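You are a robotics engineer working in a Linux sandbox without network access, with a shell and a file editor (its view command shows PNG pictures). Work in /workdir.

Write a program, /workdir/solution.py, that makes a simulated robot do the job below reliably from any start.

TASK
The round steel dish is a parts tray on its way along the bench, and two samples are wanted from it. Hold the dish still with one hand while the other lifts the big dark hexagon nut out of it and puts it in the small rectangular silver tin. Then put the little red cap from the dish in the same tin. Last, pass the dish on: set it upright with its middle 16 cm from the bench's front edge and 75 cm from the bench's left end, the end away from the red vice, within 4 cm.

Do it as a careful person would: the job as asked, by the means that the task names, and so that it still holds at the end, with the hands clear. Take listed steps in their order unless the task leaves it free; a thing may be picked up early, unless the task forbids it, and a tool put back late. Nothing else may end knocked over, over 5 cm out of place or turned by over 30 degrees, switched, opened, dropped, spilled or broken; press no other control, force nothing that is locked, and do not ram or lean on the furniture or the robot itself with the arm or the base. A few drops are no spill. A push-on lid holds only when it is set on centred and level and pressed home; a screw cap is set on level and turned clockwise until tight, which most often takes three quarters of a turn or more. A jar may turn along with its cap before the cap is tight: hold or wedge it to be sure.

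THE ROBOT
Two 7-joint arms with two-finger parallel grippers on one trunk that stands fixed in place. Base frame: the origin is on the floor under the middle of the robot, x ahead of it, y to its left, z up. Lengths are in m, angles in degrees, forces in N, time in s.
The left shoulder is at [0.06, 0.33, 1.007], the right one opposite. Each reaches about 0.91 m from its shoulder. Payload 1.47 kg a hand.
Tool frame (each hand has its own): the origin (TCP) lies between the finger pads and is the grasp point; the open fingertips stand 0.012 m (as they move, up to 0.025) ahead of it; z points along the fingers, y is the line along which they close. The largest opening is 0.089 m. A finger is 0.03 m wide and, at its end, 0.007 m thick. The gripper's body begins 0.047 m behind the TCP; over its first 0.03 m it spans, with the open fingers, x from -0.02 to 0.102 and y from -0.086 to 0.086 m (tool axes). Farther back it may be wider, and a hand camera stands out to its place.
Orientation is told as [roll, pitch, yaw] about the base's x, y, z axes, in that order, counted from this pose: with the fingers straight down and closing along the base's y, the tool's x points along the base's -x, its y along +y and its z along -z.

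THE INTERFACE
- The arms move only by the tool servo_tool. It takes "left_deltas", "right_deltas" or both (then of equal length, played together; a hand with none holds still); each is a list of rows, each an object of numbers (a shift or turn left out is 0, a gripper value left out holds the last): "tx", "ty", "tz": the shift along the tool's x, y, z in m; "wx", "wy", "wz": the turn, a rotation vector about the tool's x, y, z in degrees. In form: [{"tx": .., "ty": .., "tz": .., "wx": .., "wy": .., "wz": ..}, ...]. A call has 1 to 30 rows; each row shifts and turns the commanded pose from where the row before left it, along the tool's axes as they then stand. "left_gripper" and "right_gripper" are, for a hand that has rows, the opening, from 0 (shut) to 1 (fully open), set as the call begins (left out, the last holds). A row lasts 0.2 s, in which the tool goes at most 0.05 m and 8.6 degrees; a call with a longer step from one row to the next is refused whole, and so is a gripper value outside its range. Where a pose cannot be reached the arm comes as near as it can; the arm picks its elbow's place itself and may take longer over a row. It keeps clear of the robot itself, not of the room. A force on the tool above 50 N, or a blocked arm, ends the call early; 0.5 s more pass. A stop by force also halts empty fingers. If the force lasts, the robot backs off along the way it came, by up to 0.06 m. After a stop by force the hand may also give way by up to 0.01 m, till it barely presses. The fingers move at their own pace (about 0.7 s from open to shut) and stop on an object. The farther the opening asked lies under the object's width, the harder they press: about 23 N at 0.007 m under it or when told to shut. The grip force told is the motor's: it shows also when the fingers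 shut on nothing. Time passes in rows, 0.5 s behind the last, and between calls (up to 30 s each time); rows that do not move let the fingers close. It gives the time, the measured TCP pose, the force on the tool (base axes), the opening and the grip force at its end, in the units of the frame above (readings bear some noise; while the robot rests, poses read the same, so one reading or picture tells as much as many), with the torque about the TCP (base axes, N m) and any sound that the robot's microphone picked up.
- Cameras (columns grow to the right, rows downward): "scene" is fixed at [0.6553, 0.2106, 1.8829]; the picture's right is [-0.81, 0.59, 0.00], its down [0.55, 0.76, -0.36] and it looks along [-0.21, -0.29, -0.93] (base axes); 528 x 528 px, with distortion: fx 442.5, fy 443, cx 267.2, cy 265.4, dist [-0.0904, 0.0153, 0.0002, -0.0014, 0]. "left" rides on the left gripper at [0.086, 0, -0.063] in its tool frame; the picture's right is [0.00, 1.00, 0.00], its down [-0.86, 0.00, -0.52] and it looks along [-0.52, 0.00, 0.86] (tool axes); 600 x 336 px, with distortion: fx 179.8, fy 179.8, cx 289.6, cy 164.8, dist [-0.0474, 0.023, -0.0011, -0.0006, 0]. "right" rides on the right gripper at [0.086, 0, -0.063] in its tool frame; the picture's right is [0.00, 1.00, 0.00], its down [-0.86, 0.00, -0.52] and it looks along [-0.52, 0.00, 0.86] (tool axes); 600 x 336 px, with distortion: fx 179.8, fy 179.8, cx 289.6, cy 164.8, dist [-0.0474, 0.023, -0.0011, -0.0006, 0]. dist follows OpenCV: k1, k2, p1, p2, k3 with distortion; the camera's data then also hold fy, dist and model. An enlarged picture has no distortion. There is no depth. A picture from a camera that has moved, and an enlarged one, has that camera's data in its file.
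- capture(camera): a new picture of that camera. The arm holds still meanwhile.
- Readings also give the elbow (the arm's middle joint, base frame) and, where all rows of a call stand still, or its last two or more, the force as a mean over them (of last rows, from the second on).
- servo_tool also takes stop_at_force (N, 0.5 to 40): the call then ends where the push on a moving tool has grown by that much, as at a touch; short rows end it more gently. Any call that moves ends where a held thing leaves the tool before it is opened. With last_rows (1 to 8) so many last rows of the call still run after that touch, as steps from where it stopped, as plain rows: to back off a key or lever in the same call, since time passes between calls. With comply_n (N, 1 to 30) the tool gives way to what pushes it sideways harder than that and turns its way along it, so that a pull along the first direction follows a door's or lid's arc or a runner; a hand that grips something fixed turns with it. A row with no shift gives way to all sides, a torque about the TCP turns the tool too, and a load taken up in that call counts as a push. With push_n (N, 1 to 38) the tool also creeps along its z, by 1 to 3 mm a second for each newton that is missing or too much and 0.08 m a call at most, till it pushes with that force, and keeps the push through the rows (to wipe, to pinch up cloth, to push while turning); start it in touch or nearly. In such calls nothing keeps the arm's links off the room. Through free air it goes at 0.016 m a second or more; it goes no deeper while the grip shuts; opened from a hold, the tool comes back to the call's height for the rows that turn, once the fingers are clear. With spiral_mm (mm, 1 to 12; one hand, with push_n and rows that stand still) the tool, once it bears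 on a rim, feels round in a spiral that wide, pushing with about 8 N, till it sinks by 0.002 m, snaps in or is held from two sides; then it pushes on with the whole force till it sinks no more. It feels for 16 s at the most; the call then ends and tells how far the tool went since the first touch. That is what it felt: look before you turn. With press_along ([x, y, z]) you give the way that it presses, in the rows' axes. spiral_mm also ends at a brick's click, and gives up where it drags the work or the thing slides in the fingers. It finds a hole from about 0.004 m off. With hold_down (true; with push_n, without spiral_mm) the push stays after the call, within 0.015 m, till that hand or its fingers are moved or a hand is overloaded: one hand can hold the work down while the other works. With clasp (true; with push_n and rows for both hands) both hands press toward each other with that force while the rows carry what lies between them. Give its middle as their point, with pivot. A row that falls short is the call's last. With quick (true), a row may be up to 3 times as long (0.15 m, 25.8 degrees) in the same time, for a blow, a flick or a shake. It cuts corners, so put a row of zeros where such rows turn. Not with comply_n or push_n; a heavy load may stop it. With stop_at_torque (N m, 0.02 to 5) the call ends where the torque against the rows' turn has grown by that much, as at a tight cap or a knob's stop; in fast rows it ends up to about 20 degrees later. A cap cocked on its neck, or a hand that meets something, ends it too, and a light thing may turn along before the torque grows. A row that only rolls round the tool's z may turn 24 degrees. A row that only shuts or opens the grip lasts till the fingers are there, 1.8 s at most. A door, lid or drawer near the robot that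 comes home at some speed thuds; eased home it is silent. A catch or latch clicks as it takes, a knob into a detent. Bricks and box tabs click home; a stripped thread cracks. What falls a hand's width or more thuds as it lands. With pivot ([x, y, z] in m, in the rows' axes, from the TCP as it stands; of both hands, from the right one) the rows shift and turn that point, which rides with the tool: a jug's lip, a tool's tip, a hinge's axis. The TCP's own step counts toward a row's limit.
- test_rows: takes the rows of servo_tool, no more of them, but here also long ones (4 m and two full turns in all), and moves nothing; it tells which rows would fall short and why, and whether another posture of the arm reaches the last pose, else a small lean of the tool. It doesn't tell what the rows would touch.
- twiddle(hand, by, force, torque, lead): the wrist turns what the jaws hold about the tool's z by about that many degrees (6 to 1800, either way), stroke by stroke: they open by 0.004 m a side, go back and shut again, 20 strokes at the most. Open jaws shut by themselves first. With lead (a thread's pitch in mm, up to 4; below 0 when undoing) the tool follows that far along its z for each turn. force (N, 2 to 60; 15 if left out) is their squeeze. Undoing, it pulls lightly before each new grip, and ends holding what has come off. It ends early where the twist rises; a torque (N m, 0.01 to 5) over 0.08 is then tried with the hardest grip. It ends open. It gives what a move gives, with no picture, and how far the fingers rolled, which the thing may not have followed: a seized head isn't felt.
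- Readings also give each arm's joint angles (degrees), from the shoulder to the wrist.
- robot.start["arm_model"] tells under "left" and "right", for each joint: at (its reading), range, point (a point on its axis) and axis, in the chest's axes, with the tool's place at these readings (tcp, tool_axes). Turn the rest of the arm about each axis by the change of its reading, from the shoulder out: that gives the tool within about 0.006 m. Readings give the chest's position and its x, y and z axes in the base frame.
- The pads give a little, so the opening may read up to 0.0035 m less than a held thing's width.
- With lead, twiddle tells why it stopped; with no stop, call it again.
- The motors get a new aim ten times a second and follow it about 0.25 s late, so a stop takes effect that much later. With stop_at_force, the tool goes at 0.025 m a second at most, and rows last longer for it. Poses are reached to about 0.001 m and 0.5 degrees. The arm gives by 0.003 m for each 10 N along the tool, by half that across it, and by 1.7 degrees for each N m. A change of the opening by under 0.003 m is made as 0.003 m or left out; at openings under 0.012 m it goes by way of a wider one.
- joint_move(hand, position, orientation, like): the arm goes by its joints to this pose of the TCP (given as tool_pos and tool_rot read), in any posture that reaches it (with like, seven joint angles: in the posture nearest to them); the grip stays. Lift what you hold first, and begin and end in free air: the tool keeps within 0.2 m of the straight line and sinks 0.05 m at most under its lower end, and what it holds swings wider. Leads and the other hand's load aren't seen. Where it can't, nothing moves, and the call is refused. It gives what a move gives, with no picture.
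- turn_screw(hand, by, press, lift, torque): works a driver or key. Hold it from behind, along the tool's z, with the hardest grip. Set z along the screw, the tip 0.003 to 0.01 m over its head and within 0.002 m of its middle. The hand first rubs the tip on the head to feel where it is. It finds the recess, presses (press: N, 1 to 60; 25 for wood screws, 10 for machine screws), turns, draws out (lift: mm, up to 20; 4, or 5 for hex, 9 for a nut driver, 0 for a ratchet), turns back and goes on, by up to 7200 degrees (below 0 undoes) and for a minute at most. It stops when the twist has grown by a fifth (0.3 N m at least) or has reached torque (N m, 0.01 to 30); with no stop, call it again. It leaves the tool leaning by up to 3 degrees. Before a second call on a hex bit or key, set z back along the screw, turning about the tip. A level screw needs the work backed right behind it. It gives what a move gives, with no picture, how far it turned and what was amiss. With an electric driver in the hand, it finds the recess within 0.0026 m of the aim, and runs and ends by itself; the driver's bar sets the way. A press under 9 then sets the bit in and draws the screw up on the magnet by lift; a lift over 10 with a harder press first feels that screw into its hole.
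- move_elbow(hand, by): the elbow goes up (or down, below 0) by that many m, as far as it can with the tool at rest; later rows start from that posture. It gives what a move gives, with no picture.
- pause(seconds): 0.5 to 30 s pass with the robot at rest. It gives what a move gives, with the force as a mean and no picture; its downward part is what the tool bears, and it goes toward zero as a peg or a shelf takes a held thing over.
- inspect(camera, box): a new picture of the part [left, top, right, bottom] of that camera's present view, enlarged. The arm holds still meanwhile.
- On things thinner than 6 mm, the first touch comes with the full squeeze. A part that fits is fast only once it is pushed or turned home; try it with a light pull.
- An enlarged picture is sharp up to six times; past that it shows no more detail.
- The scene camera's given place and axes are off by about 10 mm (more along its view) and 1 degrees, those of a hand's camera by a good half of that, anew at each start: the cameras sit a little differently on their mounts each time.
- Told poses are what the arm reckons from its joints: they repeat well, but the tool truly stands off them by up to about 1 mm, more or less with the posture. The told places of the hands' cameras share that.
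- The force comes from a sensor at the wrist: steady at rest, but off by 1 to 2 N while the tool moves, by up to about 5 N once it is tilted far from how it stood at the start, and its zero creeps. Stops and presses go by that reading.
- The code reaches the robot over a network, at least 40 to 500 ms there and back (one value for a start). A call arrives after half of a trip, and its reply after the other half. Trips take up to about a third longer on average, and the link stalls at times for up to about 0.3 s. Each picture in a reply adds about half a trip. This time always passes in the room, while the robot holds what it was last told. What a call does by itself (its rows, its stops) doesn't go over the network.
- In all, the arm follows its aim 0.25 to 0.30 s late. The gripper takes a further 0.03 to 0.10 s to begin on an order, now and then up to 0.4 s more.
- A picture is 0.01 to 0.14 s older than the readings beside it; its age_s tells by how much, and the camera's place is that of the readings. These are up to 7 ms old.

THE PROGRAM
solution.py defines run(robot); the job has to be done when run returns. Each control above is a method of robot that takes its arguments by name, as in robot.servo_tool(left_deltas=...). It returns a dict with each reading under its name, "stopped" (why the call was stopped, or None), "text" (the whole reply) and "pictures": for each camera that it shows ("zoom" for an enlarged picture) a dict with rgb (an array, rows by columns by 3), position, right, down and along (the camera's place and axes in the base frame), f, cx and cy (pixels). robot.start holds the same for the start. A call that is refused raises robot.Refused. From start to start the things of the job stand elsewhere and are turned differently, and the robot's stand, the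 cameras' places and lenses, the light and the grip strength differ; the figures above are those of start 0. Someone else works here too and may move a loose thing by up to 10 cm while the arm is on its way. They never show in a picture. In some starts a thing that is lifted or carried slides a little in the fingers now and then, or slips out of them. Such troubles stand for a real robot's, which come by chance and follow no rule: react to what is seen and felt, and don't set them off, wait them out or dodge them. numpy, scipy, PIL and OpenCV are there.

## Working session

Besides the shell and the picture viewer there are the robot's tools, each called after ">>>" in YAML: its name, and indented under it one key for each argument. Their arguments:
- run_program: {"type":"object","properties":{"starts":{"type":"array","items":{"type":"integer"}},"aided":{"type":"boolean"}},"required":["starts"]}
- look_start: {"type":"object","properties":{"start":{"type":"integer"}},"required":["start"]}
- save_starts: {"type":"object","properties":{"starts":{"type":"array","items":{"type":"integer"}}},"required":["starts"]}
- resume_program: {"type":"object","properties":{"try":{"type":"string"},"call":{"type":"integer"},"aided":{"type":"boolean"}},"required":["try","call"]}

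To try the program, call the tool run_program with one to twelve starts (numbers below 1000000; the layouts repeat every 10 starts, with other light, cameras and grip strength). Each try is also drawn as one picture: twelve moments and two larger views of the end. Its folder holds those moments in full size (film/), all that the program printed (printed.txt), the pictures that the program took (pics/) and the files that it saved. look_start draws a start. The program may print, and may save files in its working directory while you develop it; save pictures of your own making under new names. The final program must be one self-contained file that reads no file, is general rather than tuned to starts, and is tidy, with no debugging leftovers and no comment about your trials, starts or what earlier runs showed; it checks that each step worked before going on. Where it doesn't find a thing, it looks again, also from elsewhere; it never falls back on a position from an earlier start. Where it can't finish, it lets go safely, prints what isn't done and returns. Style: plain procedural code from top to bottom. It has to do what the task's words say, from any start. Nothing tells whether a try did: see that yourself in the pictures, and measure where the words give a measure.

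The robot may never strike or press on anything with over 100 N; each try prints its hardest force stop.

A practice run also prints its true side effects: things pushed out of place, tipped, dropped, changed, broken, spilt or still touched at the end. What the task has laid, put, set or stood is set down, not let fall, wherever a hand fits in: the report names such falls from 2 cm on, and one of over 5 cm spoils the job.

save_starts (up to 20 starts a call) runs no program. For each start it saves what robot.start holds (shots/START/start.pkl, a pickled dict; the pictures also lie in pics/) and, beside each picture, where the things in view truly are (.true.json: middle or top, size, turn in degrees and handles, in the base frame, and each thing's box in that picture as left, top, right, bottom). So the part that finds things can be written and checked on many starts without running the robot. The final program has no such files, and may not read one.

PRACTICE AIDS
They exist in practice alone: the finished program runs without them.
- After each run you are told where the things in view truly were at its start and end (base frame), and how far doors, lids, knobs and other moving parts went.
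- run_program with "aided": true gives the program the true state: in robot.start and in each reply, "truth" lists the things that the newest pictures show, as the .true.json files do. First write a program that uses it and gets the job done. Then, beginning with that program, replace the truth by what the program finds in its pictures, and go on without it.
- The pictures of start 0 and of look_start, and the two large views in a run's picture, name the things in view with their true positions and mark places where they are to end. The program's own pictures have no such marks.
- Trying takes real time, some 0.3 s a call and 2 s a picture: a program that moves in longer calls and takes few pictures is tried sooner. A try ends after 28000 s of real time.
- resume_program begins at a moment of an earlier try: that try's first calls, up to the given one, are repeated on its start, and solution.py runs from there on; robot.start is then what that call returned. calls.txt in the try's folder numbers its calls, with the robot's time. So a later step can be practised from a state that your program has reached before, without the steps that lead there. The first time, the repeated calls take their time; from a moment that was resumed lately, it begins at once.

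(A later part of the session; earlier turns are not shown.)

```bash
cd /workdir && cat p3_things.py
```

```text
# ---------------------------------------------------------------- the things

def edge_field(views, grid, faint):
    """How the edges run on a grid (as doubled angles, nearly unweighted), and where it is seen."""
    field, count = 0.0, 0.0
    for view in views:
        rgb, seen = plan_view(view, grid)
        light = blur(shade(rgb), 0.8)
        gx, gy = np.gradient(light)
        parts = blur(np.dstack([gx * gx - gy * gy, 2 * gx * gy, gx * gx + gy * gy]), 0.7)
        field = field + parts[..., :2] / (parts[..., 2:] + faint ** 2) * seen[..., None]
        count = count + seen[..., None]
    return (field / np.maximum(count, 1)).astype(np.float32), (count > 0).astype(np.float32)


def match_outline(views, middle, spread, step, outline, turns, allowed):
    """Where an outline fits the views best, at middle's height and within spread (x, y).

    Gives the place, the turn and a score from 0 to 1.
    """
    ray = middle - camera_frame(views[0])[0]
    slant = np.clip(ray / ray[2], -1.0, 1.0)
    size = np.linalg.norm(outline[0][:, :2], axis=1) + 1.5 * np.abs(outline[0][:, 2])
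    half = int(size.max() / step) + 2
    grid = level_grid(middle, spread[0] + half * step, spread[1] + half * step, step)
    field, seen = edge_field(views, grid, faint=min(20 * step, 0.02))
    places = grid[half:-half, half:-half]
    possible = allowed(places)
    best = (middle, 0.0, 0.0)
    for turn in turns if possible.any() else ():
        points, normals = (part @ about_z(turn).T for part in outline)
        points = points - points[:, 2:] * slant
        nx, ny = normals[:, 0], normals[:, 1]
        stencil = np.zeros((2 * half + 1, 2 * half + 1, 2), np.float32)
        cells = np.round(points[:, :2] / step).astype(int) + half
        np.add.at(stencil, tuple(cells.T), np.c_[nx * nx - ny * ny, 2 * nx * ny] / len(points))
        share = cv2.matchTemplate(seen, np.linalg.norm(stencil, axis=2), cv2.TM_CCORR)
        score = cv2.matchTemplate(field, stencil, cv2.TM_CCORR) / np.maximum(share, 0.7) * possible
        if score.max() > best[2]:
            best = (places.reshape(-1, 3)[score.argmax()], float(turn), float(score.max()))
    return best


def red_patches(rgb):
    """From 0 to 1, how clearly each pixel is redder than its surroundings."""
    redness = np.maximum(rgb[..., 0] - rgb[..., 1], 0.0) / (rgb[..., 0] + rgb[..., 1] + 120.0)
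    around = cv2.medianBlur((redness * 255).astype(np.uint8), 41) / np.float32(255)
    return np.clip((redness - np.minimum(around, 0.12) - 0.04) / 0.05, 0, 1)


def match_red_spot(view, middle, spread, step, allowed):
    """Where a red spot of the cap's size is, with no red around it: place, turn and score."""
    grid = level_grid(middle, spread[0] + 0.02, spread[1] + 0.02, step)
    radii = np.linalg.norm(level_grid(np.zeros(3), 0.02, 0.02, step), axis=-1)
    disc, ring = radii < 0.0062, (radii > 0.012) & (radii < 0.02)
    stencil = (disc / disc.sum() - 2 * ring / ring.sum()).astype(np.float32)
    rgb, seen = plan_view(view, grid)
    red = (red_patches(rgb) * seen).astype(np.float32)
    score = cv2.filter2D(red, -1, stencil) * allowed(grid)
    best = (score * blur(red, 0.005 / step)).argmax()
    return grid.reshape(-1, 3)[best], 0.0, float(score.flat[best])


def inside(job, vessel, points):
    """Whether points lie, in plan, inside the dish or the tin."""
    offsets = ((points - job[vessel]["foot"]) @ about_z(job[vessel]["turn"]))[..., :2]
    if vessel == "dish":
        return np.linalg.norm(offsets, axis=-1) < DISH_FLOOR_RADIUS + 0.004
    return (np.abs(offsets) < TIN_HALF - 0.004).all(axis=-1)


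def can_stand(job, name, support, points):
    """Whether a thing at these points would stand in that vessel, or on the bench's front part."""
    if support in VESSELS:
        return inside(job, support, points)
    depth = (points - job["edge"]) @ toward(job["inward"])
    in_vessel = np.any([inside(job, v, points) for v in VESSELS if name in SAMPLES], axis=0)
    return (depth > 0.006) & (depth < 0.38) & ~in_vessel


def recognise(job, views, name, middle, spread, step, leniency=0.0):
    """The thing as the views show it within spread of middle, or None."""
    sightings = []
    for stance, support in itertools.product(STANCES[name], FLOORS if name in SAMPLES else ["bench"]):
        allowed = functools.partial(can_stand, job, name, support)
        centre = at_height(middle, job["bench"] + FLOORS[support] + stance["level"])
        if name == "cap":
            place, turn, score = match_red_spot(views[0], centre, spread, step, allowed)
        else:
            place, turn, score = match_outline(views, centre, spread, step, stance["outline"],
                                               np.arange(0, stance["period"], 3), allowed)
        sightings.append(dict(stance, foot=place - UP * stance["level"], turn=turn,
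                              support=support, margin=score - stance["least"]))
    best = max(sightings, key=lambda sighting: sighting["margin"])
    # A best fit just where the thing was last seen is telling even if it is half hidden.
    if name in job and apart(best["foot"], job[name]["foot"]) < 0.007:
        leniency = max(leniency, 0.2)
    DBG('see', name, dict(best, score=best['margin'] + best['least']), leniency)
    return best if best["margin"] > -leniency else None


def surface_points(name, thing):
    """Points on the upright faces of a thing, which the hands have to keep clear of."""
    rings = []
    for t in np.linspace(0.0, 1.0, 9):
        if name == "dish":
            radius = DISH_FLOOR_RADIUS + t * (DISH_RADIUS - DISH_FLOOR_RADIUS)
            height = DISH_FLOOR + t * (DISH_HEIGHT - DISH_FLOOR)
            rings += [circle(radius - inset)[0] + UP * height for inset in (0.0, 0.004)]
        elif name == "tin":
            rings += [rounded_box(TIN_HALF - inset, TIN_CORNER - 0.004)[0] + UP * t * TIN_HEIGHT
                      for inset in (0.0, 0.007 - 0.003 * t)]
        else:
            rings.append(thing["outline"][0] + UP * t * max(thing["level"], CAP_HEIGHT))
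    return thing["foot"] + np.vstack(rings) @ about_z(thing["turn"]).T


def obstacles(job, leaving_out):
    return cKDTree(np.vstack([surface_points(name, job[name]) for name in STANCES
                              if name != leaving_out and name in job]))
```

```bash
cd /workdir && cat p4_move.py
```

```text
# ---------------------------------------------------------------- moving

def pose_of(job, hand):
    turn = Rotation.from_euler("xyz", job["reading"][hand + "_tool_rot"], degrees=True)
    return np.array(job["reading"][hand + "_tool_pos"], float), turn.as_matrix() @ FINGERS_DOWN


def balls_of(job, hand):
    return hand_balls(pose_of(job, hand), job["reading"][hand + "_width"])


def other(hand):
    return "right" if hand == "left" else "left"


def row(start, end):
    shift = start[1].T @ (end[0] - start[0])
    turn = Rotation.from_matrix(start[1].T @ end[1]).as_rotvec(degrees=True)
    return dict(zip(("tx", "ty", "tz", "wx", "wy", "wz"), map(float, [*shift, *turn])))


def glide(job, targets, pace=0.04, **limits):
    """Move hands straight to their poses, by pace a row. False if the move was stopped."""
    steps = 1
    for hand, end in targets.items():
        start = pose_of(job, hand)
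        turn = np.abs(attitude_angles(hand, end) - attitude_angles(hand, start)).sum()
        steps = max(steps, int(np.linalg.norm(end[0] - start[0]) / pace) + 1, int(turn / 8.0) + 1)
    rows = {}
    for hand, end in targets.items():
        way = between(hand, pose_of(job, hand), end, steps)
        rows[hand + "_deltas"] = [row(a, b) for a, b in zip(way, way[1:] + way[-1:])]
    for first in range(0, steps + 1, 30):
        part = {key: value[first:first + 30] for key, value in rows.items()}
        job["reading"] = job["robot"].servo_tool(**part, **limits)
        if job["reading"]["stopped"]:
            DBG('glide', job, targets)
            return False
    DBG('glide', job, targets)
    return True


def short_of(job, hand, pose):
    return float(np.linalg.norm(pose_of(job, hand)[0] - pose[0]))


def is_at(job, hand, pose, tolerance):
    turn = Rotation.from_matrix(pose_of(job, hand)[1].T @ pose[1]).magnitude()
    return short_of(job, hand, pose) < tolerance and np.degrees(turn) < 2.0


def settle(job, hand, pose):
    """Make up what is missing to a pose. True if the hand is then there."""
    for tolerance in (0.002, 0.003, 0.005):
        if is_at(job, hand, pose, tolerance):
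            return True
        glide(job, {hand: pose}, pace=0.02)
    return False


def way_round(job, hand, start, end):
    """The stations from start to end, stepping aside to turn where the other hand is near."""
    blocker, opening = balls_of(job, other(hand)), job["reading"][hand + "_width"]

    def gap(poses):
        return min(hands_gap(hand_balls(pose, opening), blocker) for pose in poses)

    wanted = min(0.03, gap([start, end]) - 0.004)
    for aside in (0.0, 0.06, 0.12, 0.18):
        step = np.array([-0.3, SIDE[hand], 0.0]) * aside
        stations = [shifted(pose, step) for pose in (start, end) if aside and gap([pose]) < 0.12]
        stations.append(end)
        if all(gap(between(hand, a, b, 12)) >= wanted for a, b in zip([start] + stations, stations)):
            break
    return stations


def travel(job, hand, pose):
    """Take an empty hand to a pose, over the things on the bench. True if it got there."""
    start, end = (shifted(p, UP * max(0.0, job["bench"] + TRAVEL_HEIGHT - p[0][2]))
                  for p in (pose_of(job, hand), pose))
    for station in [start] + way_round(job, hand, start, end) + [pose]:
        if not (is_at(job, hand, station, 0.008) or glide(job, {hand: station})):
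            return False
    return settle(job, hand, pose)


def set_fingers(job, hand, opening):
    job["reading"] = job["robot"].servo_tool(**{
        hand + "_deltas": [{"tx": 0.0}] * 4, hand + "_gripper": float(opening / FULL_OPENING)})


def is_gripping(job, hand):
    """Whether the fingers press on something."""
    reading = job["reading"]
    return reading[hand + "_width"] > 0.002 and reading[hand + "_gripper_force"] > 5.0


def park(job, hand):
    """Take a hand up and back to its own side, clear of everything."""
    place = np.array([0.42, 0.3 * SIDE[hand], job["bench"] + 0.2])
    travel(job, hand, (place, attitude(0.0, 20.0)))


# ---------------------------------------------------------------- choosing poses

def sight_pose(target, distance, azimuth, lean):
    """The pose from which the hand's camera has the target in free view at that distance."""
    axes = attitude(azimuth, lean)
    return target - axes @ (CAMERA + SIGHT * distance), axes


def grip_pose(point, azimuth, lean, tip=0.0, across=None):
    """The pose that brings the fingertips' lower corners down to the level of a point.

    The point is then between the fingers, by across from the middle of their width.
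    """
    axes, slant = attitude(azimuth, lean, tip), np.sin(np.radians(lean))
    across = -0.012 * slant if across is None else across
    rise = FINGER_HALF * abs(slant) + across * slant
    down = attitude(azimuth, 0.0, tip)[:, 2]
    return point - axes @ [across, 0.0, FINGER_TIP] - down * rise, axes


def shortfall(value, least, ample):
    """A cost that is nil where a margin is ample, 1 where it just does, and endless below."""
    return np.inf if value < least else (max(0.0, ample - value) / (ample - least)) ** 2


def clearances(tree, centres, radii):
    """The gap between each ball and the obstacles in a tree."""
    return tree.query(centres, distance_upper_bound=0.06)[0] - radii


def off_heading(hand, pose):
    """How far the hand is turned from straight ahead of its shoulder."""
    return attitude_angles(hand, pose)[0] - heading(hand, pose[0])


def cheapest_first(options):
    return sorted((o for o in options if np.isfinite(o["cost"])), key=lambda o: o["cost"])


def sample_grasps(job, name):
    """The right hand's ways to take a sample and to get it into the tin at the same lean."""
    thing, tin, options = job[name], job["tin"]["foot"], []
    tree = obstacles(job, name)
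    for lean in range(-30, 46, 5):
        at_tin = max(spare_reach("right", grip_pose(tin + UP * CARRY_HEIGHT, azimuth, lean))
                     for azimuth in heading("right", tin) + np.array([35.0, 130.0]))
        # Where room is scarce: less play, or a grip by a corner that is low enough.
        corners = [across for across in (-0.01, 0.01) if lean * np.sign(across) <= 10]
        for turn, play, across in itertools.product(range(90, 450, thing["period"]),
                                                    (TAKE_PLAY, 0.008), [None] + corners):
            azimuth, opening = thing["turn"] + turn, thing["width"] + play
            pose = grip_pose(thing["foot"] + UP * 0.0025, azimuth, lean, across=across)
            cost = (shortfall(spare_reach("right", shifted(pose, UP * HOVER)), 0.005, 0.045)
                    + shortfall(at_tin, 0.0, 0.04) + 0.3 * (play < TAKE_PLAY) + 0.6 * bool(across)
                    + ((lean - 5) / 35) ** 2 + (off_heading("right", pose) / 300) ** 2)
            if np.isfinite(cost):
                centres, radii = hand_balls(pose, opening)
                swept = (np.vstack([centres + UP * z for z in np.linspace(0.0, HOVER, 4)]),
                         np.tile(radii, 4))
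                gaps = clearances(tree, *swept)
                cost += min(shortfall(gaps.min(), -0.002, 0.005), 4.0) + 0.2 * (gaps < 0).sum()
                options.append(dict(cost=cost, pose=pose, opening=opening, swept=swept))
    return cheapest_first(options)


def wall_grasps(job, destination):
    """The left hand's ways to take the dish by its flared wall and have it at destination."""
    dish, options = job["dish"]["foot"], []
    tree = obstacles(job, "dish")
    for bearing, side, lean in itertools.product(range(50, 201, 10), (-1, 1), (-15, 0, 15, 30)):
        azimuth, tip = bearing - 90.0 * side, DISH_FLARE * side
        back = -attitude(azimuth, 0.0, tip)[:, 2]
        rim = dish + toward(bearing) * (DISH_RADIUS - 0.002) + UP * DISH_HEIGHT
        pose = grip_pose(rim - back * 0.022, azimuth, lean, tip)
        cost = (shortfall(clearances(tree, *hand_balls(pose, WALL_OPENING)).min(), -0.002, 0.006)
                + shortfall(spare_reach("left", shifted(pose, back * HOVER)), 0.003, 0.05)
                + shortfall(spare_reach("left", shifted(pose, destination - dish)), 0.003, 0.05)
                + (lean / 50) ** 2 + (off_heading("left", pose) / 300) ** 2)
        options.append(dict(cost=cost, pose=pose, back=back, balls=hand_balls(pose, 0.006)))
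    return cheapest_first(options)


def beside(grasps, balls):
    """Those of the grasps that leave room for the other hand, with its nearness in their cost."""
    return cheapest_first(
        dict(grasp, cost=grasp["cost"] + shortfall(hands_gap(grasp["swept"], balls), 0.006, 0.026))
        for grasp in grasps)


def holding_grasp(job):
    """The hold on the dish that best leaves the nut free for the other hand, or None."""
    takes, pairs = sample_grasps(job, "nut")[:60], []
    for hold in wall_grasps(job, job["dish"]["foot"])[:60]:
        pairs += [dict(hold, cost=hold["cost"] + take["cost"])
                  for take in beside(takes, hold["balls"])[:1]]
    return min(pairs, key=lambda pair: pair["cost"], default=None)


def place_in_tin(job, name, blocked):
    """The hand's pose for setting its sample down in the tin, unlike the poses found blocked."""
    thing, tin, taken, options = job[name], job["tin"], job["taken"], []
    tree = obstacles(job, name)
    azimuth, lean, _ = attitude_angles("right", taken)
    body = surface_points(name, thing)[::29]
    centres, radii = hand_balls(taken, thing["width"])
    centres, radii = np.vstack([centres, body]) - thing["foot"], np.r_[radii, np.zeros(len(body))]
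    low = centres[:, 2] - radii < TIN_HEIGHT + 0.008
    centres, radii = centres[low], radii[low]
    spots = level_grid(tin["foot"] + UP * TIN_FLOOR, 0.03, 0.015, 0.0025, tin["turn"])
    spots = spots[:, ::2].reshape(-1, 3)
    # The nut goes toward one end, to leave room for the cap.
    off_end = np.abs(np.abs((spots - tin["foot"]) @ toward(tin["turn"])) - 0.02)
    crowding = 50 * off_end * (name == "nut" and not blocked)
    for swing in range(-140, 141, 10):
        turned = heading("right", tin["foot"]) + swing
        turn = about_z(turned - azimuth)
        gaps = clearances(tree, spots[:, None] + centres @ turn.T, radii).min(axis=1)
        costs = [4 * shortfall(gap, -0.006, 0.012) for gap in gaps] + crowding
        foot = spots[costs.argmin()]
        pose = foot + turn @ (taken[0] - thing["foot"]), attitude(turned, lean)
        cost = (costs.min() + (swing / 300) ** 2 + ((turned - azimuth) / 500) ** 2
                + sum(abs(off_heading("right", tried) - swing) < 25 for tried in blocked)
                + shortfall(spare_reach("right", shifted(pose, UP * CARRY_HEIGHT)), -0.005, 0.035))
        options.append(dict(cost=cost, pose=pose))
    best = min(options, key=lambda option: option["cost"])
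    DBG('place', name, best)
    return best["pose"]
```

```bash
cd /workdir && cat p5_job.py
```

```text
# ---------------------------------------------------------------- looking

def as_view(job, hand, picture):
    view = dict(picture, mount=job["mounts"][hand])
    view["mask"] = unhidden(view, [balls_of(job, h) for h in HANDS])
    return view


def take_view(job, hand):
    return as_view(job, hand, job["robot"].capture(camera=hand)["pictures"][hand])


def enlarge(job, hand, view, point, radius):
    """A sharper view of the surroundings of a point, if the view has them."""
    u, v = project(view, point + circle(radius)[0])
    rows, columns = view["mask"].shape
    box = [int(np.clip(value, 0, size)) for value, size in
           ((u.min(), columns), (v.min(), rows), (u.max(), columns), (v.max(), rows))]
    if min(box[2] - box[0], box[3] - box[1]) < 20:
        return view
    return as_view(job, hand, job["robot"].inspect(camera=hand, box=box)["pictures"]["zoom"])


def look_at(job, hand, point, distance=0.2, swing=0.0):
    """Bring a hand's camera over a point, turned by about swing, and take a view."""
    target, options = at_height(point, job["bench"] + DISH_HEIGHT), []
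    blocker, opening = balls_of(job, other(hand)), job["reading"][hand + "_width"]
    ahead = heading(hand, target)
    for turn, lean, nearer in itertools.product(range(-90, 91, 30), (15, 25, 35, 45),
                                                np.arange(0.0, 0.5, 0.04)):
        pose = sight_pose(target - toward(ahead) * nearer, distance, ahead + turn, lean)
        cost = (shortfall(spare_reach(hand, pose), 0.01, 0.05)
                + shortfall(hands_gap(hand_balls(pose, opening), blocker), 0.02, 0.05)
                + ((turn - swing) / 120) ** 2 + ((lean - 25) / 50) ** 2 + nearer * 5)
        options.append(dict(cost=cost, pose=pose))
    for option in cheapest_first(options)[:1]:
        travel(job, hand, option["pose"])
    return take_view(job, hand)


def note(job, name, thing):
    """Keep where a thing is now; what lay in a vessel has moved along with it."""
    if name in job:
        shift = thing["foot"] - job[name]["foot"]
        for sample in SAMPLES:
            if sample in job and job[sample]["support"] == name:
                job[sample] = dict(job[sample], foot=job[sample]["foot"] + shift)
    job[name] = thing


def stands_alike(thing, before, tolerance):
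    """Whether a thing is still where it was, and turned the same."""
    period = thing["period"]
    turned = wrap((thing["turn"] - before["turn"]) * 360 / period) * period / 360
    return (period == before["period"] and abs(turned) < 7
            and np.linalg.norm(thing["foot"] - before["foot"]) < tolerance)


def spot(job, hand, view, name, near):
    """Make out a thing near a point in the hand's present view. True if it is there."""
    if name == "nut":
        thing = None
        for roughly in (False, True):
            if roughly:
                guess = recognise(job, [view], name, near, (0.13, 0.13), 0.001, leniency=0.15)
                if guess is None:
                    break
                near = guess["foot"]
            close = enlarge(job, hand, view, near + UP * NUT_HEIGHT, 0.055)
            thing = recognise(job, [close], name, near, (0.04, 0.04), 0.0005)
            if thing:
                break
    else:
        thing = recognise(job, [view], name, near, (0.13, 0.13), 0.001)
    if thing:
        note(job, name, thing)
    return thing is not None


def find(job, hand, name, near=None):
    """Find a thing: first where it is expected, then from several places along the bench."""
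    def look_closely(point, swing):
        view = look_at(job, hand, point, swing=swing)
        supports = ["bench"]
        for vessel in VESSELS if name in SAMPLES else ():
            place = job[vessel]["foot"]
            if apart(place, point) < 0.2 and spot(job, hand, view, vessel, place):
                supports.append(vessel)
        return spot(job, hand, view, name, point) and job[name]["support"] in supports

    if near is not None and any(look_closely(near, swing) for swing in (0.0, 60.0)):
        return
    along = toward(job["inward"] + 90.0)
    stations = [job["edge"] + toward(job["inward"]) * 0.13
                + along * (y * SIDE[hand] - job["edge"] @ along) for y in (-0.12, 0.1, 0.32, 0.55)]
    first = pose_of(job, hand)[0] if near is None else near
    stations.sort(key=lambda station: apart(station, first))
    for swing, station in itertools.product((0.0, -60.0), stations):
        view = look_at(job, hand, station, 0.24, swing)
        guess = recognise(job, [view], name, station, (0.22, 0.25), 0.001, leniency=0.1)
        if guess and look_closely(guess["foot"], swing):
            return
    raise RuntimeError(f"the {name} is nowhere to be seen")


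# ---------------------------------------------------------------- the steps

def calibrate(job):
    """Find the bench's height and the hand cameras' true mounts. Gives the overviews taken."""
    views = {hand: [] for hand in HANDS}

    def take_both(poses):
        if not glide(job, poses):
            raise RuntimeError("a hand was stopped on its way over the bench")
        for hand in HANDS:
            views[hand].append(take_view(job, hand))

    for hand in HANDS:
        set_fingers(job, hand, WALL_OPENING)
    for y in (0.24, 0.34):
        take_both({h: (np.array([0.54, y * SIDE[h], 1.17]), attitude(0.0, 31.0)) for h in HANDS})
    overviews = views["left"] + views["right"]
    job["bench"] = bench_height(list(views.values()))
    border = bench_border(overviews, np.array([0.55, 0.0, job["bench"]]), 0.0, 15.0, 0.3, 0.6)
    if border is None:
        raise RuntimeError("the bench's front edge is not to be seen")
    job["edge"], job["inward"] = border

    patches = {h: job["edge"] + about_z(job["inward"]) @ [0.13, 0.31 * SIDE[h], 0] for h in HANDS}
    for azimuth, lean in ((110.0, 15.0), (20.0, 8.0), (-10.0, 50.0), (-110.0, 15.0)):
        take_both({h: sight_pose(patches[h], 0.25, azimuth * SIDE[h], lean) for h in HANDS})
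    heights = []
    for hand in HANDS:
        height = job["bench"]
        for play in (24, 8):
            mount, height, agreeing = fit_mount(views[hand], at_height(patches[hand], height), play)
            job["mounts"][hand][:] = mount
        DBG('mount', hand, mount, height, agreeing)
        if agreeing < 60:
            raise RuntimeError(f"the {hand} camera's views of the bench don't agree")
        heights.append(height)
    job["bench"] = float(np.mean(heights))
    return overviews


def measure_goal(job, overviews):
    """Measure the bench's front edge and left end, and from them the dish's new place."""
    for y, azimuth in ((0.68, 70.0), (0.74, 95.0), (0.5, 50.0)):
        place = np.array([job["edge"][0] + 0.04, y, job["bench"] + 0.2])
        travel(job, "left", (place, attitude(azimuth, 45.0)))
        view = take_view(job, "left")
        middle = at_height(job["edge"] + toward(job["inward"] + 90.0) * 0.2, job["bench"])
        front = bench_border(overviews + [view], middle, job["inward"], 2.0, 0.08, 0.6)
        if front is None:
            continue
        edge, inward = front
        along = toward(inward + 90.0)
        strip = edge + toward(inward) * 0.06 + along * (y + 0.22 - edge @ along)
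        end = bench_border([view], strip, inward - 90.0, 0.0, 0.3, 0.045)
        if end is not None:
            corner = edge + along * ((end[0] - edge) @ along)
            job.update(edge=edge, inward=inward,
                       goal=corner + toward(inward) * FROM_FRONT_EDGE - along * FROM_LEFT_END)
            DBG('goal', job['goal'])
            return
    raise RuntimeError("the bench's left end is not to be seen")


def survey(job):
    overviews = calibrate(job)
    measure_goal(job, overviews)
    park(job, "left")
    middle = np.array([job["edge"][0] + 0.19, 0.0, 0.0])
    for name in ("tin", "dish"):
        guess = recognise(job, overviews, name, middle, (0.2, 0.75), 0.002, leniency=0.1)
        find(job, "right", name, guess and guess["foot"])
    for name in SAMPLES:
        find(job, "right", name, job["dish"]["foot"])


def take_dish(job, grasp):
    """Close the left hand on the dish's wall. False if the dish isn't there any more."""
    if grasp is None:
        raise RuntimeError("the hands can't get at the dish")
    expected = job["dish"]["foot"]
    hover = shifted(grasp["pose"], grasp["back"] * HOVER)
    if hands_gap(hand_balls(hover, WALL_OPENING), balls_of(job, "right")) < 0.1:
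        travel(job, "right", shifted(pose_of(job, "right"), np.array([-0.04, -0.14, 0.0])))
    if not (travel(job, "left", hover) and spot(job, "left", take_view(job, "left"), "dish", expected)
            and apart(job["dish"]["foot"], expected) < 0.008):
        return False
    note(job, "dish", dict(job["dish"], foot=expected))
    glide(job, {"left": grasp["pose"]}, pace=0.006, stop_at_force=5.0)
    job["hold"] = grasp
    if short_of(job, "left", grasp["pose"]) < 0.005:
        set_fingers(job, "left", 0.0)
        if is_gripping(job, "left") and job["reading"]["left_width"] < 0.012:
            return True
    release_dish(job)
    return False


def release_dish(job):
    """Let go of the dish, if the left hand is at it, and draw back along its wall."""
    grasp = job.pop("hold", None)
    if grasp:
        set_fingers(job, "left", WALL_OPENING)
        glide(job, {"left": shifted(pose_of(job, "left"), grasp["back"] * HOVER)}, pace=0.012)


def hold_dish_still(job):
    """Have the left hand hold the dish so that the right hand can get at the nut."""
    for _ in range(ATTEMPTS):
        if is_gripping(job, "left"):
            return
        if "hold" not in job and take_dish(job, holding_grasp(job)):
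            return
        release_dish(job)
        park(job, "left")
        for name in ("dish",) + SAMPLES:
            find(job, "right", name, job[name]["foot"])
    raise RuntimeError("the left hand got no hold on the dish")


def take_sample(job, name):
    """Close the right hand on a sample, after a last look from just above it."""
    for _ in range(ATTEMPTS):
        grasps = beside(sample_grasps(job, name), balls_of(job, "left"))
        if not grasps:
            if "hold" not in job:
                raise RuntimeError(f"the right hand can't get at the {name}")
            release_dish(job)  # to take hold anew, where it leaves room
            park(job, "left")
            return False
        grasp, expected = grasps[0], job[name]
        DBG('grasp', job, name, grasp)
        if not travel(job, "right", shifted(grasp["pose"], UP * HOVER)):
            return False
        set_fingers(job, "right", expected["width"] + TAKE_PLAY)
        if not spot(job, "right", take_view(job, "right"), name, expected["foot"]):
            return False
        thing = job[name]
        if apart(thing["foot"], expected["foot"]) > 0.012:
            return False
        if stands_alike(thing, expected, 0.004):
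            break
    else:
        return False
    pose = shifted(grasp["pose"], thing["foot"] - expected["foot"])
    if grasp["opening"] < job["reading"]["right_width"] - 0.003:
        set_fingers(job, "right", grasp["opening"])
    glide(job, {"right": shifted(pose, UP * 0.035)}, pace=0.01)
    if not glide(job, {"right": pose}, pace=0.005, stop_at_force=4.0):
        glide(job, {"right": shifted(pose_of(job, "right"), UP * 0.0015)})
    if short_of(job, "right", pose) < 0.006:
        set_fingers(job, "right", 0.0)
        if is_gripping(job, "right") and abs(job["reading"]["right_width"] - thing["width"]) < 0.0055:
            job["taken"] = pose_of(job, "right")
            job["carry_z"] = job["taken"][0][2] - thing["foot"][2] + job["bench"] + CARRY_HEIGHT
            return True
        set_fingers(job, "right", grasp["opening"])
    glide(job, {"right": shifted(pose, UP * HOVER)}, pace=0.012)
    return False


def carry(job, pose, pace=0.025):
    """Take the gripped sample to just over rim height above a pose. False if it is lost."""
    pose = at_height(pose[0], job["carry_z"]), pose[1]
    for station in way_round(job, "right", pose_of(job, "right"), pose):
        if not (is_at(job, "right", station, 0.003) or glide(job, {"right": station}, pace)):
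            job["reading"] = job["robot"].pause(seconds=0.5)
        if not is_gripping(job, "right"):
            return False
    settle(job, "right", pose)
    return is_gripping(job, "right")


def release_sample(job):
    """Open the right hand a little and draw it straight up."""
    set_fingers(job, "right", job["reading"]["right_width"] + RELEASE_PLAY)
    glide(job, {"right": shifted(pose_of(job, "right"), UP * HOVER)}, pace=0.012)


def watch_tin(job):
    """Make out the tin from just above it, turning the laden hand where the fingers hide it."""
    place, axes = pose_of(job, "right")
    lean, views = attitude_angles("right", (place, axes))[1], []
    for swing in (off_heading("right", (place, axes)), 80.0, -80.0, 0.0):
        if not carry(job, (place, attitude(heading("right", place) + swing, lean))):
            return False
        views.append(take_view(job, "right"))
        tin = recognise(job, views, "tin", job["tin"]["foot"], (0.14, 0.14), 0.001,
                        leniency=0.04 * len(views))
        if tin:
            note(job, "tin", tin)
            return True
    raise RuntimeError("the tin is gone from its place")


def carry_to_tin(job, name):
    """Lift the gripped sample out and set it down in the tin, unless it is lost on the way."""
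    blocked = []
    for _ in range(ATTEMPTS):
        tin = job["tin"]
        pose = place_in_tin(job, name, blocked)
        if not (carry(job, pose_of(job, "right"), pace=0.008) and carry(job, pose)
                and watch_tin(job)):
            return
        if not stands_alike(job["tin"], tin, 0.005):
            continue
        if carry(job, pose):
            glide(job, {"right": pose}, pace=0.005, stop_at_force=3.5)
        if not is_gripping(job, "right"):
            return
        if short_of(job, "right", pose) < 0.013:
            release_sample(job)
            return
        blocked.append(pose)
    raise RuntimeError(f"the {name} doesn't go down into the tin")


def move_sample(job, name):
    """Bring a sample into the tin, and see it lie there."""
    for _ in range(ATTEMPTS):
        if job[name]["support"] == "tin":
            return
        if name == "nut" and job[name]["support"] == "dish":
            hold_dish_still(job)
        near = job[name]["foot"]
        if take_sample(job, name):
            carry_to_tin(job, name)
            place, axes = pose_of(job, "right")
            near = at_height(place + axes[:, 2] * FINGER_TIP, job["bench"] + TIN_FLOOR)
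            del job[name]
        find(job, "right", name, near)
    if job[name]["support"] != "tin":
        raise RuntimeError(f"the {name} keeps getting away")


def lower_dish(job):
    """Set the held dish down, at the height at which it was taken."""
    place, axes = pose_of(job, "left")
    down = at_height(place, job["hold"]["pose"][0][2] - 0.0005)
    glide(job, {"left": (down, axes)}, pace=0.003, stop_at_force=6.0)


def pass_dish_on(job):
    """Carry the dish low over the bench to its new place, and see it stand there."""
    for _ in range(ATTEMPTS):
        find(job, "left", "dish", job["dish"]["foot"])
        if apart(job["dish"]["foot"], job["goal"]) < 0.02:
            return
        if take_dish(job, next(iter(wall_grasps(job, job["goal"])), None)):
            lifted = shifted(pose_of(job, "left"), UP * DISH_LIFT)
            there = shifted(lifted, job["goal"] - job["dish"]["foot"])
            if glide(job, {"left": lifted}, pace=0.004):
                glide(job, {"left": there}, pace=0.015)
            if is_gripping(job, "left"):
                lower_dish(job)
            moved = at_height(pose_of(job, "left")[0] - lifted[0], 0.0)
            note(job, "dish", dict(job["dish"], foot=job["dish"]["foot"] + moved))
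            release_dish(job)
    raise RuntimeError("the dish doesn't come to stand at its place")


def let_go(job):
    """Set down what the hands still hold, a sample where it came from, and take them clear."""
    if "taken" in job and is_gripping(job, "right"):
        if carry(job, pose_of(job, "right"), pace=0.008) and carry(job, job["taken"]):
            glide(job, {"right": job["taken"]}, pace=0.005, stop_at_force=3.5)
            release_sample(job)
    if "hold" in job and is_gripping(job, "left"):
        lower_dish(job)
    release_dish(job)
    if "bench" in job:
        for hand in ("right", "left"):
            park(job, hand)


def run(robot):
    job = dict(robot=robot, reading=robot.start, mounts={hand: np.zeros(6) for hand in HANDS})
    to_do = ["the nut into the tin", "the cap into the tin", "the dish to its new place"]
    try:
        survey(job)
        move_sample(job, "nut")
        to_do.pop(0)
        release_dish(job)
        park(job, "left")
        move_sample(job, "cap")
        to_do.pop(0)
        park(job, "right")
        pass_dish_on(job)
        print("Done: the nut and the cap are in the tin, and the dish is passed on.")
    except (RuntimeError, robot.Refused) as trouble:
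        print(f"Not done: {', '.join(to_do)} ({trouble}).")
    let_go(job)
```

```bash
cd /workdir && cat ed.py anom.py dev_tail.py && ls runs | tail -50
```

```text
def sub(f,*pairs):
    s=open(f).read()
    for a,b in zip(pairs[::2],pairs[1::2]):
        assert s.count(a)==1,(s.count(a),a)
        s=s.replace(a,b)
    open(f,'w').write(s)
import sys,glob,re
for d in sorted(glob.glob('runs/'+sys.argv[1]+'*'),key=lambda s:int(s.split('start')[1].split('_')[0])):
    L=open(d+'/log.txt').read().split('\n');on=False;out=[]
    for l in L:
        if l.startswith('goal'):on=True
        if l.startswith('mount') and int(l.split()[-1])<500:out.append(l)
        if l.startswith('border') and float(l.split()[1])<0.45:out.append(l)
        if not on:continue
        m=re.search(r'err (\S+) (\S+) tilt (\S+)',l)
        if l.startswith('!') or ' NO ' in l or (m and (max(abs(float(m[1])),abs(float(m[2])))>5 or float(m[3])>3)):out.append(l[:190])
    T='\n'.join(L)
    print(d,'grasps',T.count('grasp nut'),T.count('grasp cap'),'places',T.count('place nut'),T.count('place cap'),L[-2],open(d+'/printed.txt').read()[:5])
    for o in out:print('    ',o)


import pickle, time
_P=[];_TR={};_N={'dish':'steel parts dish','nut':'head nut','cap':'dust cap','tin':'small rocker cover'}
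_LOG=open('log.txt','w')
def _p(*a):print(*a,file=_LOG,flush=True)
def _f(v,n=3):return ' '.join(f'{x:.{n}f}' for x in v)
def DBG(k,*a):
    if k=='see':
        n,b,l=a;t=_TR.get(_N[n])
        _p('  see',n,'#%d'%(len(_P)-1),_f(b['foot']),b['turn'],b['period'],b['support'],'%.2f'%b['score'],'ok' if b['score']>b['least']-l else 'NO','err '+_f((b['foot']-t['centre'])[:2]*1000,0)+' tilt %s'%t['tilt'] if t else '')
    elif k=='glide':
        job,T=a;r=job['reading']
        for h,p in T.items():
            e=short_of(job,h,p)
            _p('!' if e>0.004 or r['stopped'] else ' ','glide',h,_f(p[0]),_f(attitude_angles(h,p),0),'e %.1f'%(e*1000),'w',r[h+'_width'],'F',_f(r[h+'_wrist_force'],1),(r['stopped'] or '')[:75],'t',r['time'],*[str(k)+':'+str(v) for k,v in r.items() if not k.startswith(('left_','right_','chest','tru','pic','text','time','stopped')) and 'allow' not in k])
    elif k=='mount':_p('mount',a[0],_f(a[1][:3]*1000,1),_f(np.degrees(a[1][3:]),2),'%.4f'%a[2],a[3])
    elif k=='border':_p('border %.2f'%a[0][0],a[0][1:])
    elif k=='grasp':_p('grasp',a[1],_f(attitude_angles('right',a[2]['pose']),0),'cost %.2f gap %.3f'%(a[2]['cost'],hands_gap(a[2]['swept'],balls_of(a[0],'left'))),'left',a[0]['reading']['left_width'],a[0]['reading']['left_wrist_force'])
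    elif k=='place':_p('place',a[0],_f(attitude_angles('right',a[1]['pose']),0),'cost %.2f'%a[1]['cost'])
    else:_p(k,*a)
_as_view=as_view
def as_view(job,hand,picture):
    v=_as_view(job,hand,picture);_P.append(dict(v,cam=hand,tag='',TR=dict(_TR),job={k:x for k,x in job.items() if k not in('robot','reading')}));return v
class _Spy:
    def __init__(s,r):s._r=r
    def __getattr__(s,k):
        f=getattr(s._r,k)
        if k in('start','Refused'):return f
        def g(**a):
            r=f(**a)
            for t in r.get('truth',[]):_TR[t['name']]=t
            return r
        return g
_run=run
def run(robot):
    t=time.process_time()
    try:_run(_Spy(robot))
    finally:
        pickle.dump(_P,open('pics.pkl','wb'));_p('cpu',time.process_time()-t,'pics',len(_P))
006_start2
006_start4
006_start6
006_start7
006_start8
007_start0
007_start3
008_start0
008_start1
008_start2
008_start4
008_start5
008_start6
008_start7
008_start8
008_start9
009_start10
009_start11
009_start12
009_start13
009_start14
009_start15
009_start16
009_start17
009_start18
009_start19
009_start20
009_start21
010_start22
010_start23
010_start24
010_start25
010_start26
010_start27
010_start28
010_start29
011_start30
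011_start31
011_start32
011_start33
011_start34
011_start35
011_start36
011_start37
012_start30
012_start31
012_start33
012_start36
012_start37
012_start38
```

```bash
cd /workdir && for d in runs/009_start14 runs/012_start30 runs/012_start31; do echo == $d; grep -n -A14 'grasp cap' $d/log.txt | cut -c1-200 | head -60; done; for d in runs/009_*; do echo $d $(grep 'grasp cap' $d/log.txt | cut -d' ' -f3-7); done
```

```text
== runs/009_start14
55:grasp cap 60 15 0 cost 0.11 gap 0.318 left 0.0281 [-1.0, 0.1, 0.5]
56-  glide right 0.653 -0.033 1.029 60 15 0 e 2.3 w 0.0363 F -0.2 0.1 0.7  t 111.1
57-  glide right 0.653 -0.033 1.023 60 15 0 e 0.4 w 0.0363 F -0.3 0.1 0.4  t 112.2
58-  see cap #24 0.655 -0.033 0.943 0.0 15 dish 1.00 ok err -0 -1 tilt 0
59-  glide right 0.653 -0.036 1.008 60 15 0 e 0.4 w 0.0285 F -0.4 0.1 0.4  t 115.4
60-  glide right 0.653 -0.036 0.973 60 15 0 e 0.6 w 0.0285 F -0.1 0.2 0.4  t 117.7
61-place cap -55 15 0 cost 0.10
62-  glide right 0.652 -0.036 1.011 60 15 -0 e 0.7 w 0.0148 F -0.2 0.3 0.2  t 122.7
63-! glide right 0.722 -0.498 1.011 -55 15 0 e 336.5 w 0.0 F -0.3 0.6 0.6 stopped in row 6 (right hand): the held thing left the tool; the commanded  t 124.6
64-  glide right 0.672 -0.165 1.029 28 15 -0 e 0.7 w 0.0 F -0.2 0.4 0.4  t 126.9
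65-  glide right 0.604 -0.182 1.076 15 25 0 e 0.5 w 0.0 F -0.5 0.5 1.1  t 128.4
66-  see dish #25 0.679 -0.054 0.929 0.0 1 bench 0.82 ok err -1 -3 tilt 0
67-  see cap #25 0.665 -0.089 0.943 0.0 15 dish 1.00 ok err 0 -1 tilt 88
68:grasp cap 75 15 -0 cost 0.13 gap 0.356 left 0.0281 [-0.8, 0.2, 0.4]
69-  glide right 0.665 -0.092 1.029 75 15 -0 e 0.8 w 0.0 F -0.2 0.3 0.5  t 132.3
70-  glide right 0.665 -0.092 1.023 75 15 -0 e 0.5 w 0.0 F -0.2 0.3 0.4  t 133.3
71-  see cap #26 0.665 -0.090 0.943 0.0 15 dish 1.00 ok err 0 -2 tilt 88
72-  glide right 0.665 -0.093 1.008 75 15 -0 e 0.6 w 0.0289 F -0.1 0.3 0.3  t 136.6
73-  glide right 0.665 -0.093 0.973 75 15 -0 e 0.6 w 0.0289 F -0.2 0.5 0.3  t 139.1
74-place cap -65 15 0 cost 0.16
75-  glide right 0.664 -0.094 1.010 75 15 -0 e 0.9 w 0.0148 F -0.1 0.1 0.2  t 143.7
76-  glide right 0.723 -0.500 1.010 -65 15 0 e 1.1 w 0.0148 F -0.3 0.7 0.7  t 148.2
77-  see tin #27 0.730 -0.515 0.929 114.0 180 bench 0.89 ok err -0 -1 tilt 0
78-  glide right 0.723 -0.500 0.962 -65 15 0 e 0.5 w 0.0148 F -0.2 0.7 0.6  t 151.8
79-  glide right 0.723 -0.500 1.013 -65 15 0 e 0.7 w 0.0218 F -0.2 0.8 0.6  t 155.4
80-  glide right 0.722 -0.500 1.029 -65 15 0 e 0.4 w 0.0218 F -0.3 0.7 0.6  t 156.5
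81-  glide right 0.651 -0.486 1.076 -15 25 0 e 0.6 w 0.0218 F -0.5 0.6 0.8  t 159.0
82-  see tin #28 0.729 -0.516 0.929 114.0 180 bench 0.88 ok err -1 -2 tilt 0
== runs/012_start30
64:grasp cap 60 15 0 cost 0.09 gap 0.182 left 0.0281 [-0.1, -0.8, 0.1]
65-  glide right 0.590 0.094 1.030 60 15 0 e 1.8 w 0.0363 F 0.2 -0.4 0.1  t 128.9
66-  glide right 0.590 0.094 1.024 60 15 0 e 0.9 w 0.0363 F 0.3 -0.2 0.0  t 130.1
67-  see cap #27 0.661 0.004 0.930 0.0 15 bench 0.85 ok err 5 -14 tilt 0
68-  glide right 0.590 -0.018 1.077 30 25 0 e 1.0 w 0.0283 F 0.1 -0.2 -0.2  t 134.2
69-  see dish #28 0.683 -0.002 0.930 0.0 1 bench 0.73 ok err 1 -1 tilt 0
70-  see cap #28 0.658 0.018 0.944 0.0 15 dish 1.00 ok err 2 0 tilt 0
71:grasp cap 45 15 0 cost 0.11 gap 0.273 left 0.0281 [-0.1, -0.6, 0.4]
72-  glide right 0.655 0.016 1.030 45 15 0 e 0.8 w 0.0283 F 0.1 -0.2 -0.2  t 136.8
73-  glide right 0.655 0.016 1.024 45 15 0 e 0.5 w 0.0283 F 0.1 0.0 0.2  t 138.0
74-  see cap #29 0.658 0.018 0.944 0.0 15 dish 1.00 ok err 2 0 tilt 0
75-  glide right 0.655 0.016 1.009 45 15 0 e 0.1 w 0.0283 F 0.0 -0.3 0.0  t 141.2
76-  glide right 0.655 0.016 0.974 45 15 0 e 0.6 w 0.0283 F 0.2 -0.2 0.1  t 143.6
77-place cap 28 15 0 cost 0.28
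78-  glide right 0.655 0.016 1.013 45 15 0 e 0.6 w 0.0147 F 0.1 0.0 -0.1  t 148.4
79-! glide right 0.562 -0.355 1.013 28 15 0 e 167.1 w 0.0 F -0.2 0.1 -0.6 stopped in row 10 (right hand): the held thing left the tool; the commanded t 150.9
80-  glide right 0.602 -0.193 1.030 36 15 0 e 0.3 w 0.0 F 0.2 0.0 -0.1  t 153.3
81-  glide right 0.534 -0.208 1.077 14 25 0 e 0.6 w 0.0 F 0.2 0.1 -0.2  t 155.1
82-  see tin #30 0.582 -0.340 0.930 27.0 180 bench 0.89 ok err 0 3 tilt 0
83-  see cap #30 0.643 -0.119 0.930 0.0 15 bench 1.00 ok err 1 -0 tilt 87
84:grasp cap 15 5 0 cost 0.00 gap 0.366 left 0.0281 [-0.1, -0.4, 0.4]
85-  glide right 0.642 -0.120 1.030 15 5 0 e 1.9 w 0.0 F 0.1 0.0 -0.1  t 158.1
86-  glide right 0.642 -0.120 1.008 15 5 0 e 1.3 w 0.0 F 0.3 0.2 0.3  t 159.2
87-  see cap #31 0.643 -0.119 0.930 0.0 15 bench 1.00 ok err 1 -0 tilt 87
88-  glide right 0.642 -0.120 0.993 15 5 0 e 0.5 w 0.0288 F -0.1 -0.4 0.1  t 162.9
89-  glide right 0.642 -0.120 0.958 15 5 0 e 0.6 w 0.0288 F -0.1 -0.1 0.0  t 165.3
90-place cap 29 5 -0 cost 0.10
91-  glide right 0.643 -0.119 1.010 15 5 -0 e 0.9 w 0.0147 F 0.2 0.1 0.0  t 170.3
92-  glide right 0.564 -0.349 1.010 29 5 -0 e 1.2 w 0.0147 F 0.0 -0.1 0.1  t 173.3
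93-  see tin #32 0.583 -0.344 0.930 27.0 180 bench 0.79 ok err 1 -1 tilt 0
94-  glide right 0.564 -0.349 0.963 29 5 -0 e 0.4 w 0.0147 F -0.5 -0.3 1.5  t 177.0
95-  glide right 0.564 -0.349 1.012 29 4 0 e 0.3 w 0.0221 F 0.3 -0.3 -0.1  t 180.7
96-  glide right 0.563 -0.348 1.030 29 4 0 e 0.2 w 0.0221 F 0.0 0.1 -0.2  t 181.9
97-  glide right 0.489 -0.345 1.077 -2 25 0 e 0.9 w 0.0221 F 0.0 -0.1 -0.2  t 184.3
98-  see tin #33 0.583 -0.344 0.930 27.0 180 bench 0.89 ok err 1 -1 tilt 0
== runs/012_start31
76:grasp cap -15 10 0 cost 0.04 gap 0.349 left 0.028 [0.0, 0.3, 0.2]
77-  glide right 0.663 -0.107 1.029 -15 10 0 e 0.6 w 0.0376 F -0.2 -0.4 0.2  t 153.8
78-  glide right 0.663 -0.107 1.023 -15 10 0 e 0.6 w 0.0376 F 0.0 -0.1 0.4  t 155.0
79-  see cap #31 0.625 -0.025 0.929 0.0 15 bench 0.08 NO err -31 54 tilt 0
80-  glide right 0.586 -0.109 1.076 23 25 0 e 1.1 w 0.0285 F -0.1 -0.1 0.5  t 159.9
81-  see dish #32 0.684 -0.097 0.929 0.0 1 bench 0.82 ok err 3 2 tilt 0
82-  see cap #32 0.657 -0.078 0.943 0.0 15 dish 1.00 ok err 1 1 tilt 0
83:grasp cap -15 10 0 cost 0.04 gap 0.320 left 0.028 [0.3, 0.2, -0.1]
84-  glide right 0.654 -0.078 1.029 -15 10 0 e 0.8 w 0.0285 F -0.1 -0.2 0.4  t 163.6
85-  glide right 0.654 -0.078 1.023 -15 10 0 e 0.9 w 0.0285 F -0.2 -0.1 0.4  t 164.8
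86-  see cap #33 0.656 -0.077 0.943 0.0 15 dish 1.00 ok err -0 2 tilt 0
87-  glide right 0.653 -0.077 1.008 -15 10 0 e 0.6 w 0.0285 F -0.1 -0.2 0.4  t 168.4
88-  glide right 0.653 -0.077 0.973 -15 10 0 e 0.6 w 0.0285 F -0.1 0.0 0.3  t 171.1
89-! HARNESS belief carrycap tin [0.029 0.009 0.   ]
90-place cap 24 10 0 cost 0.17
91-  glide right 0.653 -0.076 1.011 -15 10 0 e 0.7 w 0.0147 F -0.1 -0.1 0.2  t 176.2
92-! glide right 0.616 -0.500 1.011 24 10 0 e 224.5 w 0.0 F -0.1 0.0 0.1 stopped in row 9 (right hand): the held thing left the tool; the commanded  t 178.7
93-  glide right 0.635 -0.277 1.029 4 10 -0 e 0.2 w 0.0 F -0.2 -0.1 0.3  t 181.3
94-  glide right 0.564 -0.283 1.076 5 25 0 e 0.3 w 0.0 F -0.2 0.0 0.2  t 182.9
95-  see dish #34 0.681 -0.097 0.929 0.0 1 bench 0.84 ok err -0 2 tilt 0
96-  see cap #34 0.673 -0.278 0.929 0.0 15 bench 1.00 ok err 1 2 tilt 0
97:grasp cap 0 5 0 cost 0.00 gap 0.517 left 0.028 [-0.1, 0.1, 0.1]
98-  glide right 0.672 -0.278 1.029 0 5 0 e 0.5 w 0.0 F -0.2 -0.1 0.2  t 185.7
99-  glide right 0.672 -0.278 1.007 0 5 0 e 0.9 w 0.0 F -0.1 -0.3 0.3  t 187.1
100-  see cap #35 0.671 -0.278 0.929 0.0 15 bench 1.00 ok err -1 2 tilt 0
101-  glide right 0.670 -0.278 0.992 -0 5 0 e 0.4 w 0.0288 F -0.2 -0.1 0.3  t 190.9
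102-  glide right 0.670 -0.278 0.957 -0 5 0 e 0.3 w 0.0288 F -0.1 -0.1 0.3  t 193.4
103-place cap 24 5 0 cost 0.06
104-  glide right 0.670 -0.279 1.010 0 5 0 e 0.4 w 0.0147 F 0.0 -0.2 0.3  t 198.7
105-  glide right 0.617 -0.500 1.010 24 5 0 e 0.6 w 0.0147 F -0.1 -0.2 0.3  t 201.7
106-  see tin #36 0.607 -0.502 0.929 24.0 180 bench 0.91 ok err -2 -1 tilt 0
107-place cap 23 5 0 cost 0.06
108-  glide right 0.588 -0.511 1.010 23 5 0 e 0.9 w 0.0147 F 0.0 0.0 0.3  t 205.2
109-  see tin #37 0.607 -0.502 0.929 24.0 180 bench 0.90 ok err -2 -1 tilt 0
110-  glide right 0.588 -0.511 0.962 23 5 0 e 1.1 w 0.0147 F 0.0 -0.1 0.4  t 209.1
111-  glide right 0.588 -0.511 1.013 22 5 0 e 0.7 w 0.0216 F -0.2 -0.1 0.2  t 213.0
runs/009_start10 60 15 0 cost 0.14
runs/009_start11 -30 10 0 cost 0.05
runs/009_start12 -30 5 0 cost 0.04
runs/009_start13 -30 5 0 cost 0.04
runs/009_start14 60 15 0 cost 0.11 75 15 -0 cost 0.13
runs/009_start15 -30 5 0 cost 0.04
runs/009_start16 -30 5 0 cost 0.05
runs/009_start17 45 10 0 cost 0.04
runs/009_start18 -30 5 0 cost 0.04
runs/009_start19 45 10 0 cost 0.08
runs/009_start20 45 15 0 cost 0.11
runs/009_start21 -30 10 0 cost 0.05
```

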